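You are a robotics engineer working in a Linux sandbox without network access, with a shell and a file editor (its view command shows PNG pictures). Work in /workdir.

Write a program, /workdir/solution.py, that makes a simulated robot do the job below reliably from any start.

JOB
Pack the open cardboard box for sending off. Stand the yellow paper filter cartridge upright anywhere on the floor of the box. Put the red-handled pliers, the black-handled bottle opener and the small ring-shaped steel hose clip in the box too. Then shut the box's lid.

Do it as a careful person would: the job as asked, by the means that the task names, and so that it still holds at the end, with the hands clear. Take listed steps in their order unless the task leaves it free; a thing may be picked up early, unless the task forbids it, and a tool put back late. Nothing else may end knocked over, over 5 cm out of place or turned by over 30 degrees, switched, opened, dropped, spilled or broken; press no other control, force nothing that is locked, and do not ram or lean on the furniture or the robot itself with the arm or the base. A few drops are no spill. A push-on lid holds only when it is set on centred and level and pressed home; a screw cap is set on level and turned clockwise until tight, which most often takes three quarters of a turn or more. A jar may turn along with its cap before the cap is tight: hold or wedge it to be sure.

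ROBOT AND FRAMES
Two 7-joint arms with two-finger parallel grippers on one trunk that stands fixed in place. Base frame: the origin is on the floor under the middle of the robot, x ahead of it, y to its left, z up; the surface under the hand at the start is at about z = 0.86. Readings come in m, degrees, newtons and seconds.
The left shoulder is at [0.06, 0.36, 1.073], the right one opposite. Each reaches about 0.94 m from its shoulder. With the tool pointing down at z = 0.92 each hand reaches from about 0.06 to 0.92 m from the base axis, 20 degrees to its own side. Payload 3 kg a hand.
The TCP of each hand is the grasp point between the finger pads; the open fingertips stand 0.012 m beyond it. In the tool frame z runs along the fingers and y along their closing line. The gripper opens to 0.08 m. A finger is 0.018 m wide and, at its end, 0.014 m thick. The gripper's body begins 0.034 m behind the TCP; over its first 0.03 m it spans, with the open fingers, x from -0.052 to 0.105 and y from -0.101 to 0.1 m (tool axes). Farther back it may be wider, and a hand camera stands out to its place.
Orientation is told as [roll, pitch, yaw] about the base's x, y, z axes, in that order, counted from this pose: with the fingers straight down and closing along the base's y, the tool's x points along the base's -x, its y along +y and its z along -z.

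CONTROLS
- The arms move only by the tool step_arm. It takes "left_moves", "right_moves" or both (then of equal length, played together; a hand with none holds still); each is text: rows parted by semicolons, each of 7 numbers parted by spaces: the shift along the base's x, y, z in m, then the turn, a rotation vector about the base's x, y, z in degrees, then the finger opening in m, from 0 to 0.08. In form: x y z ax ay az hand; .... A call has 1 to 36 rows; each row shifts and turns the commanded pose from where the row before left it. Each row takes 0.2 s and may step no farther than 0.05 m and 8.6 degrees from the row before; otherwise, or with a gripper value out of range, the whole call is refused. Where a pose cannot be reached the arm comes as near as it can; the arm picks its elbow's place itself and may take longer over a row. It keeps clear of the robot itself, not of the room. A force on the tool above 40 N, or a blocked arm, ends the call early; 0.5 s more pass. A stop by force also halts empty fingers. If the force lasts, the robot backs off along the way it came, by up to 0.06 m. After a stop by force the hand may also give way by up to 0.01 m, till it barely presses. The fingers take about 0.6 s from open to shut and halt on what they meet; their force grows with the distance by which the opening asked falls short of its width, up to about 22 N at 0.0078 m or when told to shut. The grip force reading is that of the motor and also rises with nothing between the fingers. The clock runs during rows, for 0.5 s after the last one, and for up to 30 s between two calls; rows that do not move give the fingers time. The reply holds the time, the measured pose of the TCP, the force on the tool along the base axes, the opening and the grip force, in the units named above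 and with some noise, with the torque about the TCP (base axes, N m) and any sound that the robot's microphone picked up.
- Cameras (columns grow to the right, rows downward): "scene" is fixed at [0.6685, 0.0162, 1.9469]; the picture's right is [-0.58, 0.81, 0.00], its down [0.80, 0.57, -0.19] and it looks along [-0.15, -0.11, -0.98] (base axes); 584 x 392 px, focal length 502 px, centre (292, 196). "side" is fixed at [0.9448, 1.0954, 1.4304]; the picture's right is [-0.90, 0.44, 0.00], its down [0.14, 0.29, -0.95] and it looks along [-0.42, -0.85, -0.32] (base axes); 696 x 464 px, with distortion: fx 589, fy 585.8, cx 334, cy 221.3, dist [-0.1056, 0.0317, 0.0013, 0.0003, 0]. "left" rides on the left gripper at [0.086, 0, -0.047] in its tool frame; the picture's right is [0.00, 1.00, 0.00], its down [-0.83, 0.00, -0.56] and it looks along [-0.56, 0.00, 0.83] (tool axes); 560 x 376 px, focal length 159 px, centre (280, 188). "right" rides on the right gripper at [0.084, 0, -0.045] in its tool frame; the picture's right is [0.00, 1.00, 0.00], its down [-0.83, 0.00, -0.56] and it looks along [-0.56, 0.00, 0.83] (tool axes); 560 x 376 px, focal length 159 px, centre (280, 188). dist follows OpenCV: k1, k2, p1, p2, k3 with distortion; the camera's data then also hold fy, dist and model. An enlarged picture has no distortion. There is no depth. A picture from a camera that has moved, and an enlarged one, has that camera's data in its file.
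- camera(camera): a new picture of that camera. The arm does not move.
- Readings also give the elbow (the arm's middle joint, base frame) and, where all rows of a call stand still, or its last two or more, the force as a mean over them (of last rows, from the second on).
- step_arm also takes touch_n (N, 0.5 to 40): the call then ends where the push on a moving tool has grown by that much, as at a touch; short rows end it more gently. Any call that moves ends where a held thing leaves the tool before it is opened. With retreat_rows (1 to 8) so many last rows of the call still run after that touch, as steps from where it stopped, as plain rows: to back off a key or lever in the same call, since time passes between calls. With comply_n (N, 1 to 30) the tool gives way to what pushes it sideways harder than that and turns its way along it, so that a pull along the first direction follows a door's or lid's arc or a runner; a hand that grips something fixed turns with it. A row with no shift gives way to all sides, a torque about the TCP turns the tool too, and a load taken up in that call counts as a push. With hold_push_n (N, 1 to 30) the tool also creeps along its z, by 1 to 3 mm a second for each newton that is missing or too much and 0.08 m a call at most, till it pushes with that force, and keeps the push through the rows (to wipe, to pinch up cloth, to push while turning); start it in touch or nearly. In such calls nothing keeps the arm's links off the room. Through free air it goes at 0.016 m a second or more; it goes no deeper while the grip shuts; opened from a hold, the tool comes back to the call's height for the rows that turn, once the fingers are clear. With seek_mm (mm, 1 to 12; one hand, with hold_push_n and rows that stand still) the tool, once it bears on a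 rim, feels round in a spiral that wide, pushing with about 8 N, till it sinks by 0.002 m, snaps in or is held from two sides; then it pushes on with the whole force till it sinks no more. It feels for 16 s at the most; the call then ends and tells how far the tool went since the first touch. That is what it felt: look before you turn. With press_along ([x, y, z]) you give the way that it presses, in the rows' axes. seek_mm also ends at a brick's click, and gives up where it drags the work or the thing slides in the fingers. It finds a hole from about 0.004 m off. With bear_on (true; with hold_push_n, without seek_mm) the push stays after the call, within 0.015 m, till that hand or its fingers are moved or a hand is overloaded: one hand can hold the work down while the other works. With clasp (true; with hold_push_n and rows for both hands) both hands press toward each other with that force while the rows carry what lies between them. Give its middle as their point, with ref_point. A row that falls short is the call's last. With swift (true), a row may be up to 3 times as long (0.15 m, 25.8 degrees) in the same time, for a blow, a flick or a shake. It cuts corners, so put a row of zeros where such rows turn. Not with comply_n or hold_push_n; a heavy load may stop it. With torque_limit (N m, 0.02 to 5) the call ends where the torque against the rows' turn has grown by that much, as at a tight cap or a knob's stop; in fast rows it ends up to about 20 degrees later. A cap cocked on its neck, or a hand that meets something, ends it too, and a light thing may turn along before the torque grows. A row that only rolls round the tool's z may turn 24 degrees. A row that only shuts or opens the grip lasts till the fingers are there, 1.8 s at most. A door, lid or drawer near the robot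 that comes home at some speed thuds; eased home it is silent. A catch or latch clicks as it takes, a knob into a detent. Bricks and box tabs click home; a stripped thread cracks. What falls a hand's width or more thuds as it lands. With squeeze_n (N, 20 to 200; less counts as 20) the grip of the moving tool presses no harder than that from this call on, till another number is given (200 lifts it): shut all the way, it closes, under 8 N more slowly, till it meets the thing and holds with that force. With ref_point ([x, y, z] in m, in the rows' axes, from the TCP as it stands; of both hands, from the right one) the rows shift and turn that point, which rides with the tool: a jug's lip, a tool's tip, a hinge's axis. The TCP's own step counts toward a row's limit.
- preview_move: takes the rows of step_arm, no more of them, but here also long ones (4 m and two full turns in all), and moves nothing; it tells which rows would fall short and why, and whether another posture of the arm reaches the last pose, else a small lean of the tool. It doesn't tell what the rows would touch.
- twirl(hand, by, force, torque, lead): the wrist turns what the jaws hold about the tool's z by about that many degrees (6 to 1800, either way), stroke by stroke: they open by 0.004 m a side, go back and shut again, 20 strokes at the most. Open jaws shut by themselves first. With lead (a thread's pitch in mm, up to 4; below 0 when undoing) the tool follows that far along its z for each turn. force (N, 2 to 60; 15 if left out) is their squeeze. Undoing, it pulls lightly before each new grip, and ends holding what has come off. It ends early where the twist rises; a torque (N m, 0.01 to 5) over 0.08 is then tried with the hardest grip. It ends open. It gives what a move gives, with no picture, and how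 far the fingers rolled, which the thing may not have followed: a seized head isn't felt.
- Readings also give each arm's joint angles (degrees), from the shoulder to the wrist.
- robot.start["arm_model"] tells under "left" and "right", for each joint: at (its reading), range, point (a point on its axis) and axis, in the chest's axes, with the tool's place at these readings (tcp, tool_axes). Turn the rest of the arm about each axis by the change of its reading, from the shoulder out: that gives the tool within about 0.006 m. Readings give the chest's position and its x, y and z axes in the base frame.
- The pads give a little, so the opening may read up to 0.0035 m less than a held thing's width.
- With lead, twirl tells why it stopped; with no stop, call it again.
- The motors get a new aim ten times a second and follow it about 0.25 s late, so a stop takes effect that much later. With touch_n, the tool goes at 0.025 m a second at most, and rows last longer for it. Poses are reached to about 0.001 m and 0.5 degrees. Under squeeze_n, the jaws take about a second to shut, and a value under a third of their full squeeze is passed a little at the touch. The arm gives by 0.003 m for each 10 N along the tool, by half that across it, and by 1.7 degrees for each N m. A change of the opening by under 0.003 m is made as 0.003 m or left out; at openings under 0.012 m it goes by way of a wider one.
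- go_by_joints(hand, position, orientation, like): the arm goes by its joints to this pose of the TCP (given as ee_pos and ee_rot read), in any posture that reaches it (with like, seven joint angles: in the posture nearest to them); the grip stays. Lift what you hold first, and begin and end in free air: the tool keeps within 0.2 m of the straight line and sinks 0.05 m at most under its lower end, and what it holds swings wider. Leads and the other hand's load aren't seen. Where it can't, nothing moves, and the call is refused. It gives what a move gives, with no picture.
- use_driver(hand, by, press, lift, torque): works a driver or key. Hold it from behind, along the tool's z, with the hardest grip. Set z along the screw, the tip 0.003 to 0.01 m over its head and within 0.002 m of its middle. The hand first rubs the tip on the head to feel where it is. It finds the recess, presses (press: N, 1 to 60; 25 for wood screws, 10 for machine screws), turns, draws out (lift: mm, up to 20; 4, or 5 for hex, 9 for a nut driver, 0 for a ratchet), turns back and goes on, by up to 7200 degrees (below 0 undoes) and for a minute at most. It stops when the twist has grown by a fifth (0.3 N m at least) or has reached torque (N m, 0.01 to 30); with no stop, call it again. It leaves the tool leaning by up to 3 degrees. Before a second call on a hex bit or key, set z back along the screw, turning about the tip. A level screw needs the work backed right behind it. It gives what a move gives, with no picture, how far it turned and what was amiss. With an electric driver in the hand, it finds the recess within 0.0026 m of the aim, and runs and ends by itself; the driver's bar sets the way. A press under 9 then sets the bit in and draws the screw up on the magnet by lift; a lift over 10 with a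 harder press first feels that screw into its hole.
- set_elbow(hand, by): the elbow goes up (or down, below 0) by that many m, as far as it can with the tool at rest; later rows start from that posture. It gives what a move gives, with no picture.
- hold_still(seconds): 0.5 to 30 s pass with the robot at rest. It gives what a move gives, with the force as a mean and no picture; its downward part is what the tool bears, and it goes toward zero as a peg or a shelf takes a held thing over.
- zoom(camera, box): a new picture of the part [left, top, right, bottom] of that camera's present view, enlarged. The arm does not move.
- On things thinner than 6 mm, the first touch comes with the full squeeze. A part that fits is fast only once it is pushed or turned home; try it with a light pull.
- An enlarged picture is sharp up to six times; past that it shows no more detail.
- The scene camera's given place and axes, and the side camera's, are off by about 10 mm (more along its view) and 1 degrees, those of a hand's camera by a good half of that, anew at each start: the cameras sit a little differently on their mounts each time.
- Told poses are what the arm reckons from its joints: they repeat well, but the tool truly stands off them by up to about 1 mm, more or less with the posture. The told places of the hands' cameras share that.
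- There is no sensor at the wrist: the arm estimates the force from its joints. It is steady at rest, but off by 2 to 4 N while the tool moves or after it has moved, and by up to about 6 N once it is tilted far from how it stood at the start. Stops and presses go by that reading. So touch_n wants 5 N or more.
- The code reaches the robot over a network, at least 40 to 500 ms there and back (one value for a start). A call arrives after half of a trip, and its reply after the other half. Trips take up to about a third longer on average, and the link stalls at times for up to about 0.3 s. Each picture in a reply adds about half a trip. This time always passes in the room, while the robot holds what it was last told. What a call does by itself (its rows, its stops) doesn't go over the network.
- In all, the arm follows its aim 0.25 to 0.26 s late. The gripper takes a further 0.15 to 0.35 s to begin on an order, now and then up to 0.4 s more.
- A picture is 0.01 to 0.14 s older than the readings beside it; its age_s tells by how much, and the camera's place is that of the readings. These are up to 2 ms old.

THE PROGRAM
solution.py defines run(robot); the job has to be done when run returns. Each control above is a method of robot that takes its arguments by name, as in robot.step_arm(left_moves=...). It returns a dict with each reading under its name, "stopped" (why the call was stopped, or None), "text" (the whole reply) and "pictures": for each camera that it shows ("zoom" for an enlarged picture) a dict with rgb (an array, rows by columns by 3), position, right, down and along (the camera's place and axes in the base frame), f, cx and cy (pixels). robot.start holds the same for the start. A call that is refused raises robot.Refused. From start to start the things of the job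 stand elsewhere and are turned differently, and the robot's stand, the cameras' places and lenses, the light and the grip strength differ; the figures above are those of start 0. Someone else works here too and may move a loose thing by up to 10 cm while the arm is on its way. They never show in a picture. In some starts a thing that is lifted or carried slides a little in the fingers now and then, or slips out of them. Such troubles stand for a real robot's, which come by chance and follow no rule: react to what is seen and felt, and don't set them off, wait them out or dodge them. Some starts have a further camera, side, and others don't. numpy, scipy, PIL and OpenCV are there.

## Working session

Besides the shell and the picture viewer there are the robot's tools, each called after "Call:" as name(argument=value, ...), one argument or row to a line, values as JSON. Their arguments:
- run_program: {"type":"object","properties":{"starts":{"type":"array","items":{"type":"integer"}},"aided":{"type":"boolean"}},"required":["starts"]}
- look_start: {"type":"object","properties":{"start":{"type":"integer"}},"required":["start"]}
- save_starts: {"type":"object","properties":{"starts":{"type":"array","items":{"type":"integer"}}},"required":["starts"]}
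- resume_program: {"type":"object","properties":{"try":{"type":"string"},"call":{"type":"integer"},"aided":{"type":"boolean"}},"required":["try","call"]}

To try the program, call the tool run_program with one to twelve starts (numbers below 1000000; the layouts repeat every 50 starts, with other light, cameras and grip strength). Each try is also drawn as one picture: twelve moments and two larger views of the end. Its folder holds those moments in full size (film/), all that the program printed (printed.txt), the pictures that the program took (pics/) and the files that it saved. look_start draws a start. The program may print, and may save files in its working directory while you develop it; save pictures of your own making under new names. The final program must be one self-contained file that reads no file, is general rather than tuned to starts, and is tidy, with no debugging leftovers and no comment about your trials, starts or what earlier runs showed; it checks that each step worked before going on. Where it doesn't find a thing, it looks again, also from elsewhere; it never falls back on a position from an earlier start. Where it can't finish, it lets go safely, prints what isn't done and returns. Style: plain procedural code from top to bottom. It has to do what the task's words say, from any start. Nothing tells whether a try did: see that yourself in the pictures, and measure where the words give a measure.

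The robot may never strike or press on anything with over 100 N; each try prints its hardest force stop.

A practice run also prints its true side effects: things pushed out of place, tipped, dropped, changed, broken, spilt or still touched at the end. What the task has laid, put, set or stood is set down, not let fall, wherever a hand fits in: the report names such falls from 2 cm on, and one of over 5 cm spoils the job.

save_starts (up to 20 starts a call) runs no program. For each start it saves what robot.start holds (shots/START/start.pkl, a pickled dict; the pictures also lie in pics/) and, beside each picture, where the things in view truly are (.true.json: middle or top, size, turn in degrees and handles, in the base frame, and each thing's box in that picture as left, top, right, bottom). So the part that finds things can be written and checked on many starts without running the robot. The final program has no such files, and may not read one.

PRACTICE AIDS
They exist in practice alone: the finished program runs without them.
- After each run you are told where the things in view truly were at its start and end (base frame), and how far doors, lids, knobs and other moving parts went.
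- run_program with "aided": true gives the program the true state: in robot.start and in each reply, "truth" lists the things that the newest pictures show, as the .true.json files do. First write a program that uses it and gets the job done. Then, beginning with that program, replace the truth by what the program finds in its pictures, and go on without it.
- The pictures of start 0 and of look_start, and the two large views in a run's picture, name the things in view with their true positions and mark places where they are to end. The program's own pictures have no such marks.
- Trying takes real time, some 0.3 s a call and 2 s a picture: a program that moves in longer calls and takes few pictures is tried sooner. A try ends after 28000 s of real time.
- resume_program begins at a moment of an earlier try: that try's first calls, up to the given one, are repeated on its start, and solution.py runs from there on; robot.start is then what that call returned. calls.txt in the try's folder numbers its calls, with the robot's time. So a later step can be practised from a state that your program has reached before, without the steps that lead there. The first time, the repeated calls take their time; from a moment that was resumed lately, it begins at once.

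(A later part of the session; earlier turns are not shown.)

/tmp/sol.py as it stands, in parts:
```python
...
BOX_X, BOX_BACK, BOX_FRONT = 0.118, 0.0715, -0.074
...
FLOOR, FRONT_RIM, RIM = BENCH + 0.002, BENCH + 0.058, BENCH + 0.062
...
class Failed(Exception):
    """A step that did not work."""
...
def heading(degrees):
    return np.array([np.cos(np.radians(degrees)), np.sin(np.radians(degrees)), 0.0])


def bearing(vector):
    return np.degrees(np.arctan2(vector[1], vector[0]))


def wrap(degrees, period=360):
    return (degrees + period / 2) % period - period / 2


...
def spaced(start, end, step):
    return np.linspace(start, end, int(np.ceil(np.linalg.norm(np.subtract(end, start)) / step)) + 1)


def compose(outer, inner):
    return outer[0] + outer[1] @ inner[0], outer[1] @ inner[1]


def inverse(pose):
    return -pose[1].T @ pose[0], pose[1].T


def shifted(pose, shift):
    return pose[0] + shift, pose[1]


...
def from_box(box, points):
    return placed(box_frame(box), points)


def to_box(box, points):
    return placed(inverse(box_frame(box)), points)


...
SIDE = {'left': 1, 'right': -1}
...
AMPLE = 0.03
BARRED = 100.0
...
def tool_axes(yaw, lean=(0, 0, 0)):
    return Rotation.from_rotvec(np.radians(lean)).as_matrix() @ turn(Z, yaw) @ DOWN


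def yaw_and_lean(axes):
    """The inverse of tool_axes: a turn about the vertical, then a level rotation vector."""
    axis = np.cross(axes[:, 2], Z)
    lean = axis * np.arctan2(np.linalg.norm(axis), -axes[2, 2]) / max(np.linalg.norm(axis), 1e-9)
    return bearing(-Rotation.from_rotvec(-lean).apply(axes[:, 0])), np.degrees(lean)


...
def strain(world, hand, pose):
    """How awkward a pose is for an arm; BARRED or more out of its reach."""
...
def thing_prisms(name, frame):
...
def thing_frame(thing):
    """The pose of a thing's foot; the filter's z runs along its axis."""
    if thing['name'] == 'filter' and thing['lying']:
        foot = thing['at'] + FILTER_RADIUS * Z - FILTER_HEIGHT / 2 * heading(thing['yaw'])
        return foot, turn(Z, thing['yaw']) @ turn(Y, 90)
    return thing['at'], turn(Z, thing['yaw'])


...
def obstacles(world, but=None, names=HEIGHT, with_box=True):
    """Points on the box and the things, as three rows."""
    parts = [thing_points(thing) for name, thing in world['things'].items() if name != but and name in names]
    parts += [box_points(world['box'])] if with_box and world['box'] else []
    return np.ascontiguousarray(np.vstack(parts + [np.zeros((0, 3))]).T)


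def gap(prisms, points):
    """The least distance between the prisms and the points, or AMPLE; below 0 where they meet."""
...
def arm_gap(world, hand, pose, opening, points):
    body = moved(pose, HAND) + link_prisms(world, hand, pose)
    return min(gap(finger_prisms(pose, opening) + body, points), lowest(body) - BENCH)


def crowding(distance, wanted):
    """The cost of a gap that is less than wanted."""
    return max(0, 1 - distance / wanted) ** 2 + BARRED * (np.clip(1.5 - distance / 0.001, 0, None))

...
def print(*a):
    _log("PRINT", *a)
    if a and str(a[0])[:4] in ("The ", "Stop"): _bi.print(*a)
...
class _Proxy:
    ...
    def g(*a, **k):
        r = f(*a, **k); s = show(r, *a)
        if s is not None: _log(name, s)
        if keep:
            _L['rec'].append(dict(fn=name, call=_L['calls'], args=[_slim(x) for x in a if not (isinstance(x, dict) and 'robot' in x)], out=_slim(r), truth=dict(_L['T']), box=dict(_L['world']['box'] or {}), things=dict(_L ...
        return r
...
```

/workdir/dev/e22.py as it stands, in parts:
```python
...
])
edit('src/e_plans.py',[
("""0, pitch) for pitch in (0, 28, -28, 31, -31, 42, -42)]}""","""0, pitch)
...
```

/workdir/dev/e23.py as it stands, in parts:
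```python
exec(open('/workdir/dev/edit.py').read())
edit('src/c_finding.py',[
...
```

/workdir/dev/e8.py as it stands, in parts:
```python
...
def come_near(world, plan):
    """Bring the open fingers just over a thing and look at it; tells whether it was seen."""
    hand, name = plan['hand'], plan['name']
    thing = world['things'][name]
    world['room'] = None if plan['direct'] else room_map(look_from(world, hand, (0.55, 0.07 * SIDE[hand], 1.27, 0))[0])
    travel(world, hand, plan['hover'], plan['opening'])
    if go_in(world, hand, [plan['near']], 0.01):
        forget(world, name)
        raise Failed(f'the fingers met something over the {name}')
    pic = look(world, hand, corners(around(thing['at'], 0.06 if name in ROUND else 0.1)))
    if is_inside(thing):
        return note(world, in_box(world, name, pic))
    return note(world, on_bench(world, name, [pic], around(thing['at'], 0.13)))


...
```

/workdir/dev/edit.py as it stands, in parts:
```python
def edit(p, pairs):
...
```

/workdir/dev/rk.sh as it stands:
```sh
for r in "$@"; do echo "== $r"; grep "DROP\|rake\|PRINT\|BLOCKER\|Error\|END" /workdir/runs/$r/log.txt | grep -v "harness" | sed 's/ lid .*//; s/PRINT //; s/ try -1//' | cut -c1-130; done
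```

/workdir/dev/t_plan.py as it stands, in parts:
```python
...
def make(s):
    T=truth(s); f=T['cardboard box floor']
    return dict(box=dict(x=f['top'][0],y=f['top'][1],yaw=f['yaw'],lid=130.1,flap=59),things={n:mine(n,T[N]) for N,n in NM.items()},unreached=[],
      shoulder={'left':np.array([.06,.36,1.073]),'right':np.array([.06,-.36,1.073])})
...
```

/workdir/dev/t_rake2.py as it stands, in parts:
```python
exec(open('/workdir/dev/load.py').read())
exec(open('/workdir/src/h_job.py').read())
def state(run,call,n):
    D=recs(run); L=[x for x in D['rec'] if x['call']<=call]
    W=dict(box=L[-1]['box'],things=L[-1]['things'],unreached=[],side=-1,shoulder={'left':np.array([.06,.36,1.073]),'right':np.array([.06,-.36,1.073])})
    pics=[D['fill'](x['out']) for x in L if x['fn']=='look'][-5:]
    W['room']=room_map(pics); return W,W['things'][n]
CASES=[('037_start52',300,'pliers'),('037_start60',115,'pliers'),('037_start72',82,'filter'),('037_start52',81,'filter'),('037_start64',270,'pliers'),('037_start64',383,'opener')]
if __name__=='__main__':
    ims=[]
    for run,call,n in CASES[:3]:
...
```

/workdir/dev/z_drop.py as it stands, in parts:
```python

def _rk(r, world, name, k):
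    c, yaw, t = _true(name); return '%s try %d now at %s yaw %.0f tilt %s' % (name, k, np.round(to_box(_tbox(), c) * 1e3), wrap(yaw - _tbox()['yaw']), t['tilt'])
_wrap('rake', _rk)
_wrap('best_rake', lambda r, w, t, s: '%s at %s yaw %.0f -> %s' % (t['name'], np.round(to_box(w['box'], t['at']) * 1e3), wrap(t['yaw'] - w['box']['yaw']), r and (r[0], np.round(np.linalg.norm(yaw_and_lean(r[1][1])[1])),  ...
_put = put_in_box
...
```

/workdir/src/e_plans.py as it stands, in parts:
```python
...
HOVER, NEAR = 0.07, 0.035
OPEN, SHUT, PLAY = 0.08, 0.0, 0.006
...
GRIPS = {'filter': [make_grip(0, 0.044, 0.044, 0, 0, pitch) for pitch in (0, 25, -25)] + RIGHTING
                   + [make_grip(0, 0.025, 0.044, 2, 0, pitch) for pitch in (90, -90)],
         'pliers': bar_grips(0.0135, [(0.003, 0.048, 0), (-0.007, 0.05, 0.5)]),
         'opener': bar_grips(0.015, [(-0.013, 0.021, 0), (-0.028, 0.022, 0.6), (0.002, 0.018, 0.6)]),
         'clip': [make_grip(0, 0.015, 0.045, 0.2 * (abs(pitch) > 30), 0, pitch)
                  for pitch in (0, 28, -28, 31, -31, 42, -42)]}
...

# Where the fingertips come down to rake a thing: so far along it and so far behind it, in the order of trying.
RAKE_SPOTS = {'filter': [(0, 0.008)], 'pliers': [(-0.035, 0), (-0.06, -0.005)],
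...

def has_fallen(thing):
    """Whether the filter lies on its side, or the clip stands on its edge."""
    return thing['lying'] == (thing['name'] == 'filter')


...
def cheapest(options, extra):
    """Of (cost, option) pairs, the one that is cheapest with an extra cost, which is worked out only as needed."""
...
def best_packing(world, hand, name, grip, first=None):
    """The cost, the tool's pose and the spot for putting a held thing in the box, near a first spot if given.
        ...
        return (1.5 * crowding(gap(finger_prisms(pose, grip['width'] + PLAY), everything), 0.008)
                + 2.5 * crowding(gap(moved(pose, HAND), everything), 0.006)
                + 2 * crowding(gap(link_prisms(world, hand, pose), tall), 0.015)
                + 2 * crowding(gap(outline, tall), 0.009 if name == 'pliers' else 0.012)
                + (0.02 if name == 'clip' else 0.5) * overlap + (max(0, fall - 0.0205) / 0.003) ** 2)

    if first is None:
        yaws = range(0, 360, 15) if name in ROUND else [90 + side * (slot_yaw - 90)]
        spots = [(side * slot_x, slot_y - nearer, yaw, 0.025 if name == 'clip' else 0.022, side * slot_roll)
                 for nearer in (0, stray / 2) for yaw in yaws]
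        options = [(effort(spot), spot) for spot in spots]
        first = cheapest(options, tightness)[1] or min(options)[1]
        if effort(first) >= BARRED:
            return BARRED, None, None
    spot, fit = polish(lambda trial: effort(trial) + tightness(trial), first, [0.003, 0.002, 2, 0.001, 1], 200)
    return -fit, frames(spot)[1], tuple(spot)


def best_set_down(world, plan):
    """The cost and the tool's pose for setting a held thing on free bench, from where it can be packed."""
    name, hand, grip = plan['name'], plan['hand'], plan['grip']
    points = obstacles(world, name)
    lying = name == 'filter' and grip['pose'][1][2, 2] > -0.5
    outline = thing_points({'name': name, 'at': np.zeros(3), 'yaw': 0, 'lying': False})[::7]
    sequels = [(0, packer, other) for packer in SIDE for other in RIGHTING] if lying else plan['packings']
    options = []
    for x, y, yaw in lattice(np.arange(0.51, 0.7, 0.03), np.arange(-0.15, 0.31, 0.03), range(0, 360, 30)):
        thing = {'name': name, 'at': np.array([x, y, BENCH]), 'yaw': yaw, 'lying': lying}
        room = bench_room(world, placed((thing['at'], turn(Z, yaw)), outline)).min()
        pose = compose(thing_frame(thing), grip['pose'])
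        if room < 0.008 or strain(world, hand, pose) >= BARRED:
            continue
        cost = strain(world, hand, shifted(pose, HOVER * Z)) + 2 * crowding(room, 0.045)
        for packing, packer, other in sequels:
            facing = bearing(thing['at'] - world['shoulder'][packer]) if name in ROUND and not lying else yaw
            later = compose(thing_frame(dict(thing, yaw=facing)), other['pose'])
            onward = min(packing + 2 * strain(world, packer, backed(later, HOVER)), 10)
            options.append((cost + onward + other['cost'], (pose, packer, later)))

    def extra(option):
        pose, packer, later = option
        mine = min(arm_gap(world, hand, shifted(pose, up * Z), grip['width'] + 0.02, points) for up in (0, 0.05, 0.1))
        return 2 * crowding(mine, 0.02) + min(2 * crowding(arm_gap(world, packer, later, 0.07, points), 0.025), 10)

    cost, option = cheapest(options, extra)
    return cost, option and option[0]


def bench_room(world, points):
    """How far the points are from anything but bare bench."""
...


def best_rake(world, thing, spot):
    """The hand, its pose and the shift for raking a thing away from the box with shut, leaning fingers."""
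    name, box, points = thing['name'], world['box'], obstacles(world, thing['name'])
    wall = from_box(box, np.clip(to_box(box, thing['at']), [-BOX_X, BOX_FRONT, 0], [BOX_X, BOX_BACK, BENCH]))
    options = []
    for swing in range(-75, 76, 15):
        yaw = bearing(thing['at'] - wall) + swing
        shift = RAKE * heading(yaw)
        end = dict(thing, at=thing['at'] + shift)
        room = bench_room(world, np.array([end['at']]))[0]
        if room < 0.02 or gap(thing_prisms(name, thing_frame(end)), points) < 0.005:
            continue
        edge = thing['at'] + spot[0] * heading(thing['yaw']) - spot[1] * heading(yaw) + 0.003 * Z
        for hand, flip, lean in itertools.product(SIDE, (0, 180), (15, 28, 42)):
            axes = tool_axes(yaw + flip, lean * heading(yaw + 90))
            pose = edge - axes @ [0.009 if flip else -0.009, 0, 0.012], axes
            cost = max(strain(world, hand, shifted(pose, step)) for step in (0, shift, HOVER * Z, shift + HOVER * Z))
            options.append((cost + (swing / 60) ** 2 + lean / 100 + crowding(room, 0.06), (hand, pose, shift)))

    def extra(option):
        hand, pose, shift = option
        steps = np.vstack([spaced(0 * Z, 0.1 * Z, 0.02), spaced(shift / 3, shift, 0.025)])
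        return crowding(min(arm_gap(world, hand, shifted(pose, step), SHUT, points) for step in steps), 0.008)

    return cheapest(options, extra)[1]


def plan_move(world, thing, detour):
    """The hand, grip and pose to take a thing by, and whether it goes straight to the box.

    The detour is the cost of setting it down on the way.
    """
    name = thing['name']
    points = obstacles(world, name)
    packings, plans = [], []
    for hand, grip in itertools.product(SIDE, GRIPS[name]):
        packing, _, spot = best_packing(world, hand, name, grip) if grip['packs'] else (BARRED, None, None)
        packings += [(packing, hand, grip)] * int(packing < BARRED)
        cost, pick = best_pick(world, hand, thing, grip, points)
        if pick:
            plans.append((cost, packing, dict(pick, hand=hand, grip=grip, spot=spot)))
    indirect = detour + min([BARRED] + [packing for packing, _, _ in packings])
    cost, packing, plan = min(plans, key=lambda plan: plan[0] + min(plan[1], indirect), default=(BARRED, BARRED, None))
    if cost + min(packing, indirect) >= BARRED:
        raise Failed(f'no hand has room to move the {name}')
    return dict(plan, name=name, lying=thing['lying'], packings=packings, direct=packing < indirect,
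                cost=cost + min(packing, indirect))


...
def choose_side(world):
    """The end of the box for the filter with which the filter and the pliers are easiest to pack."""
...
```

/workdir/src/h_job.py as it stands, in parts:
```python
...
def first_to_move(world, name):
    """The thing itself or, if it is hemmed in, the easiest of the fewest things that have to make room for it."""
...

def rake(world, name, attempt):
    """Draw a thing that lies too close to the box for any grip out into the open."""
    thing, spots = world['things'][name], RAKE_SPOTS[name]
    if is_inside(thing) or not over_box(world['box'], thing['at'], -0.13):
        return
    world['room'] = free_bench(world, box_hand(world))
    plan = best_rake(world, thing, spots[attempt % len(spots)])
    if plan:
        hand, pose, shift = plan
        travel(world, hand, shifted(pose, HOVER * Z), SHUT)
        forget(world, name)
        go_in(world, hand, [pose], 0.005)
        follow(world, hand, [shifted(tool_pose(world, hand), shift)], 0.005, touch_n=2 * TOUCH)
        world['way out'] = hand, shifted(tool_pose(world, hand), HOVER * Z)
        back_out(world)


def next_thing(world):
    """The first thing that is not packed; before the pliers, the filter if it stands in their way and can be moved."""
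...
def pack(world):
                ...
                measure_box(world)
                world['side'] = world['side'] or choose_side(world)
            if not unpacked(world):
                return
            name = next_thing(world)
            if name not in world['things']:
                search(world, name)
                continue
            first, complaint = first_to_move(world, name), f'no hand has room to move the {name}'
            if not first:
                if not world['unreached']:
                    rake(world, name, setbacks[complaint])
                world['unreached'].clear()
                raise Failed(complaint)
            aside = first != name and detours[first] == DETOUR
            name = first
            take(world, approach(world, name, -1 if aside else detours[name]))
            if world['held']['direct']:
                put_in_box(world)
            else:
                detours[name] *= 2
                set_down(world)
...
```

View /workdir/dev/m.png

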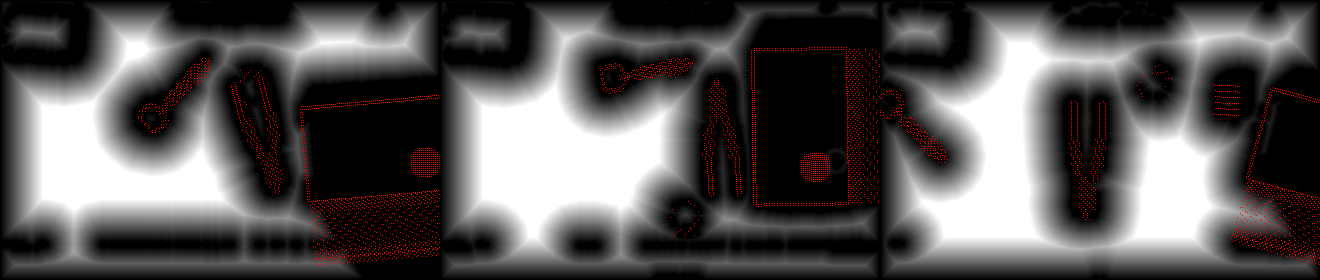

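```bash
cd /workdir && cat > /tmp/ed.py <<'E'
exec(open('/workdir/dev/edit.py').read())
edit('src/e_plans.py',[
(("def best_rake(world, thing, spot):","def plan_move(world, thing, detour):"),'''def best_rake(world, thing):
    """The hand, its pose and the shift for raking a thing away from the box with shut, leaning fingers."""
    name, box, at = thing['name'], world['box'], thing['at']
    everything, walls = obstacles(world, name), obstacles(world, name, [])
    outward = bearing(at - from_box(box, np.clip(to_box(box, at), [-BOX_X, BOX_FRONT, 0], [BOX_X, BOX_BACK, 0])))
    options = []
    for swing, length in itertools.product(range(-75, 76, 15), (0.09, 0.06, 0.035)):
        yaw = outward + swing
        shift = length * heading(yaw)
        outline = thing_prisms(name, shifted(thing_frame(thing), shift))
        if not min(at[0], SAFE_X[0]) <= at[0] + shift[0] <= max(at[0], SAFE_X[1]) or gap(outline, walls) < 0.003:
            continue
        way = ((swing / 60) ** 2 - 20 * length - 30 * min(gap(outline, everything), 0.01)
               - 20 * min(bench_room(world, np.array([at + shift]))[0], 0.05))
        for hand, flip, lean, (rank, (along, behind)) in itertools.product(SIDE, (0, 180), (15, 28, 42),
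                                                                           enumerate(RAKE_SPOTS[name])):
            axes = tool_axes(yaw + flip, lean * heading(yaw + 90))
            edge = at + along * heading(thing['yaw']) - behind * heading(yaw) + 0.003 * Z
            pose = edge - axes @ [0.009 if flip else -0.009, 0, 0.012], axes
            cost = max(strain(world, hand, shifted(pose, HOVER * Z + step)) for step in (0, shift))
            options.append((4 + way + cost + 0.5 * rank + lean / 200, (hand, pose, shift)))

    def extra(option):
        hand, pose, shift = option
        steps = [(up * Z, everything) for up in spaced(0, 0.1, 0.02)] + [(k * shift, walls) for k in (0.3, 0.6, 1)]
        least = AMPLE
        for step, points in steps:
            least = min(least, arm_gap(world, hand, shifted(pose, step), SHUT, points)) if least > 0 else least
        return crowding(least, 0.008)

    return cheapest(options, extra)[1]


'''),
(("# Where the fingertips come down","def has_fallen(thing):"),"""# Where the fingertips come down to rake a thing, best first: so far along it and so far behind its middle.
RAKE_SPOTS = {'filter': [(0, 0.028), (0, 0.016), (0, 0.008)], 'pliers': [(0, 0.035), (-0.035, 0)],
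              'opener': [(-0.013, 0.016), (-0.013, 0.009), (0.05, 0)], 'clip': [(0, 0.03), (0, 0)]}
# Things are only moved to within this range ahead of the robot, well inside the bench's edge.
SAFE_X = (0.51, 0.7)


"""),
("np.arange(0.51, 0.7, 0.03)","np.arange(*SAFE_X, 0.03)"),
("""        spots = [(side * slot_x, slot_y - nearer, yaw, 0.025 if name == 'clip' else 0.022, side * slot_roll)
                 for nearer in (0, stray / 2) for yaw in yaws]
""","""        spots = [(x, slot_y - nearer, yaw, 0.025 if name == 'clip' else 0.022, side * slot_roll)
                 for x in (side * slot_x, 0) for nearer in (0, stray / 2) for yaw in yaws]
""")])
edit('src/h_job.py',[
("def rake(world, name, attempt):","def rake(world, name):"),
("    thing, spots = world['things'][name], RAKE_SPOTS[name]\n","    thing = world['things'][name]\n"),
("best_rake(world, thing, spots[attempt % len(spots)])","best_rake(world, thing)"),
("""            first, complaint = first_to_move(world, name), f'no hand has room to move the {name}'
""","""            first = first_to_move(world, name)
"""),
("rake(world, name, setbacks[complaint])","rake(world, name)"),
("raise Failed(complaint)","raise Failed(f'no hand has room to move the {name}')")])
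E
python3 /tmp/ed.py && sed -i 's/def _rk(r, world, name, k):/def _rk(r, world, name, k=0):/; s/lambda r, w, t, s:/lambda r, w, t:/' dev/z_drop.py && cat > /tmp/t.py <<'E'
exec(open('/workdir/dev/t_rake2.py').read().split("if __name__")[0])
for run,call,n in CASES:
    W,t=state(run,call,n); t0=time.time(); p=best_rake(W,t)
    print(run,n,p and (p[0],to_box(W['box'],p[1][0])*1e3,np.linalg.norm(yaw_and_lean(p[1][1])[1]).round(),round(wrap(bearing(p[2])-W['box']['yaw'])),np.linalg.norm(p[2]).round(3)),to_box(W['box'],t['at'])*1e3,'%.1fs'%(time.time()-t0))
E
python3 /tmp/t.py
cat > dev/t_odd.py <<'E'
exec(open('/workdir/dev/t_plan.py').read().split("if __name__")[0])
for f in sorted(glob.glob('/workdir/src/[f-h]_*.py')): exec(open(f).read())
rng=np.random.default_rng(int(sys.argv[1]))
for k in range(int(sys.argv[2])):
    s=int(rng.integers(50)); W=make(s); W['side']=choose_side(W); u=rng.uniform([-.092,-.047],[.092,.046]); o=[]
    if k==0 and sys.argv[1]=='0': W=make(6); W['side']=-1; u=[-.077,-.03]; s=6
    W['things']['filter']['at']=from_box(W['box'],[*u,FLOOR])
    for n in ('pliers','opener','clip'):
        if n=='pliers':
            for _ in range(2):
                if next_thing(W)=='filter':
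                    p=plan_move(W,W['things']['filter'],1.5); W['things']['filter']['at']=from_box(W['box'],[W['side']*.063,.022,FLOOR]); o.append('reseat')
        best=min([(best_packing(W,h,n,g)+(g,)) for h in SIDE for g in GRIPS[n] if g['packs']],key=lambda r:r[0])
        if best[0]>=BARRED: o.append(n+' BARRED'); break
        fr=compose(best[1],inverse(best[3]['pose'])); W['things'][n]=dict(W['things'][n],at=np.r_[fr[0][:2],FLOOR],yaw=bearing(fr[1][:,0])); o.append('%s %.1f (%.0f,%.0f)'%(n[0],best[0],best[2][0]*1e3,best[2][1]*1e3))
    print(s,np.round(np.array(u)*1e3),' '.join(o),flush=True)
E
(timeout 500 python3 dev/t_odd.py 0 15 > /tmp/a.txt & timeout 500 python3 dev/t_odd.py 1 15 > /tmp/b.txt; wait); cat /tmp/a.txt /tmp/b.txt
```

```text
037_start52 pliers ('right', array([144.6, -45.1, 877.9]), np.float64(42.0), 15, np.float64(0.09)) [177.1 -36.4 860. ] 0.3s
037_start60 pliers ('right', array([  50.5, -116. ,  876.9]), np.float64(15.0), -90, np.float64(0.09)) [  15.5 -123.1  860. ] 0.2s
037_start72 filter ('right', array([150.1, -41.5, 877.9]), np.float64(42.0), 15, np.float64(0.06)) [175.9 -34.6 860. ] 0.3s
037_start52 filter ('left', array([137.7, -19.4, 877.8]), np.float64(28.0), 0, np.float64(0.09)) [168.  -19.4 860. ] 0.4s
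037_start64 pliers ('left', array([-11.1, -95.5, 877.8]), np.float64(28.0), -90, np.float64(0.09)) [ -11.1 -132.8  860. ] 0.2s
037_start64 opener ('right', array([  1.3, -99.4, 877.9]), np.float64(42.0), -105, np.float64(0.09)) [  12.3 -105.6  860. ] 0.3s
6 [-77. -30.] p 1.5 (2,-8) opener BARRED
31 [-89.  29.] p 1.5 (1,-8) o 1.6 (36,-22) c 0.3 (23,12)
32 [20. 21.] reseat p 1.6 (1,-10) o 1.8 (-40,-24) c 0.3 (-27,11)
45 [ 8. 40.] reseat p 1.5 (1,-9) o 1.7 (37,-21) c 0.3 (29,15)
13 [-91.  33.] p 2.2 (1,-9) o 1.6 (36,-22) c 0.4 (22,16)
40 [-86.  21.] p 1.5 (1,-8) o 1.6 (36,-22) c 0.3 (30,13)
42 [67.  3.] reseat p 1.5 (2,-9) o 1.7 (-40,-24) c 0.3 (-28,14)
8 [-37.  -8.] reseat p 1.5 (1,-9) o 1.7 (-40,-24) c 0.3 (-23,13)
20 [-69.  15.] p 1.5 (1,-8) o 1.6 (40,-24) c 0.3 (28,12)
1 [27. 10.] reseat p 1.5 (1,-10) o 1.7 (-40,-24) c 0.3 (-27,14)
38 [91. 44.] p 1.5 (2,-9) o 1.6 (-40,-24) c 0.3 (-27,13)
19 [34. 13.] reseat p 1.7 (3,-9) o 1.6 (35,-22) c 0.4 (13,13)
42 [-20. -34.] reseat p 1.5 (2,-9) o 1.7 (-40,-24) c 0.3 (-28,14)
23 [ 83. -34.] p 1.6 (1,-8) o 2.9 (16,-20) c 0.3 (26,15)
25 [ 83. -18.] p 1.6 (-4,-8) opener BARRED
43 [60. -9.] reseat p 1.6 (0,-8) o 1.7 (-40,-24) c 0.3 (-28,13)
21 [  9. -44.] reseat p 1.5 (3,-9) o 1.6 (36,-22) c 0.3 (29,14)
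43 [  7. -16.] reseat p 1.6 (0,-8) o 1.7 (-40,-24) c 0.3 (-28,13)
37 [ 53. -19.] reseat p 1.6 (0,-9) o 1.8 (-41,-24) c 0.6 (-40,-18)
6 [-67. -10.] reseat p 1.6 (0,-9) o 1.8 (-40,-24) c 0.3 (-28,15)
22 [-55. -23.] reseat p 1.8 (-0,-9) o 1.8 (41,-23) c 0.4 (13,13)
0 [-40.  -2.] reseat p 1.6 (2,-9) o 1.7 (-40,-24) c 0.3 (-28,14)
37 [88. 42.] p 1.6 (2,-9) o 1.7 (-40,-24) c 0.6 (-38,-19)
4 [  8. -21.] reseat p 1.5 (3,-9) o 1.6 (36,-22) c 0.3 (28,14)
36 [-62.  43.] p 1.5 (1,-8) o 1.6 (36,-22) c 0.3 (25,12)
21 [-71.  11.] p 1.6 (1,-8) o 1.6 (36,-22) c 0.3 (30,13)
25 [51. 10.] reseat p 1.5 (3,-9) o 1.6 (36,-22) c 0.3 (25,14)
```

```bash
cd /workdir && cat > /tmp/ed.py <<'E'
exec(open('/workdir/dev/edit.py').read())
edit('src/e_plans.py',[("for x in (side * slot_x, 0) for nearer","for x in (slot_x, 0, -slot_x) for nearer")])
E
python3 /tmp/ed.py && sed -i 's/u=rng.uniform(\[-.092,-.047\],\[.092,.046\])/u=rng.uniform([.068,-.047],[.092,.005])*[rng.choice([1,-1]),1]/' dev/t_odd.py && (timeout 400 python3 dev/t_odd.py 0 9 > /tmp/a.txt & timeout 400 python3 dev/t_odd.py 1 9 > /tmp/b.txt; wait); cat /tmp/a.txt /tmp/b.txt
```

```text
6 [-77. -30.] p 1.5 (2,-8) o 3.4 (-12,-19) c 0.4 (-23,18)
3 [88.  0.] p 1.6 (2,-9) o 1.7 (-40,-24) c 0.3 (-26,15)
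25 [-86. -19.] p 1.7 (2,-10) o 1.6 (36,-22) c 0.3 (27,15)
27 [-88. -47.] p 1.6 (2,-9) o 1.9 (-25,-22) c 0.4 (-25,14)
19 [-69.  -9.] reseat p 1.7 (3,-9) o 1.6 (35,-22) c 0.4 (13,13)
42 [ 89. -19.] p 1.6 (-3,-9) o 1.6 (-36,-23) c 0.3 (-28,15)
4 [ 78. -46.] p 1.6 (1,-8) o 2.6 (13,-23) c 0.3 (31,14)
0 [ 84. -13.] reseat p 1.6 (2,-9) o 1.7 (-40,-24) c 0.3 (-28,14)
12 [-77.   5.] p 2.1 (-0,-9) o 1.7 (35,-21) c 0.3 (21,17)
23 [-91. -40.] p 1.6 (2,-9) o 2.1 (-27,-21) c 0.3 (-20,19)
41 [-75. -25.] p 4.4 (10,-11) o 1.7 (36,-22) c 0.4 (22,14)
13 [-78. -18.] p 3.5 (13,-9) o 5.3 (8,-22) c 0.4 (-16,22)
4 [ 86. -19.] p 1.6 (-4,-8) o 4.2 (-1,-23) c 0.3 (32,17)
40 [ 87. -31.] p 1.5 (1,-8) o 2.7 (21,-19) c 0.4 (25,16)
6 [ 71. -26.] p 1.6 (-5,-8) o 4.0 (6,-18) c 0.4 (24,20)
45 [74. -8.] reseat p 1.5 (1,-9) o 1.7 (37,-21) c 0.3 (29,15)
3 [80.  4.] p 1.6 (2,-9) o 1.7 (-40,-24) c 0.3 (-27,13)
```

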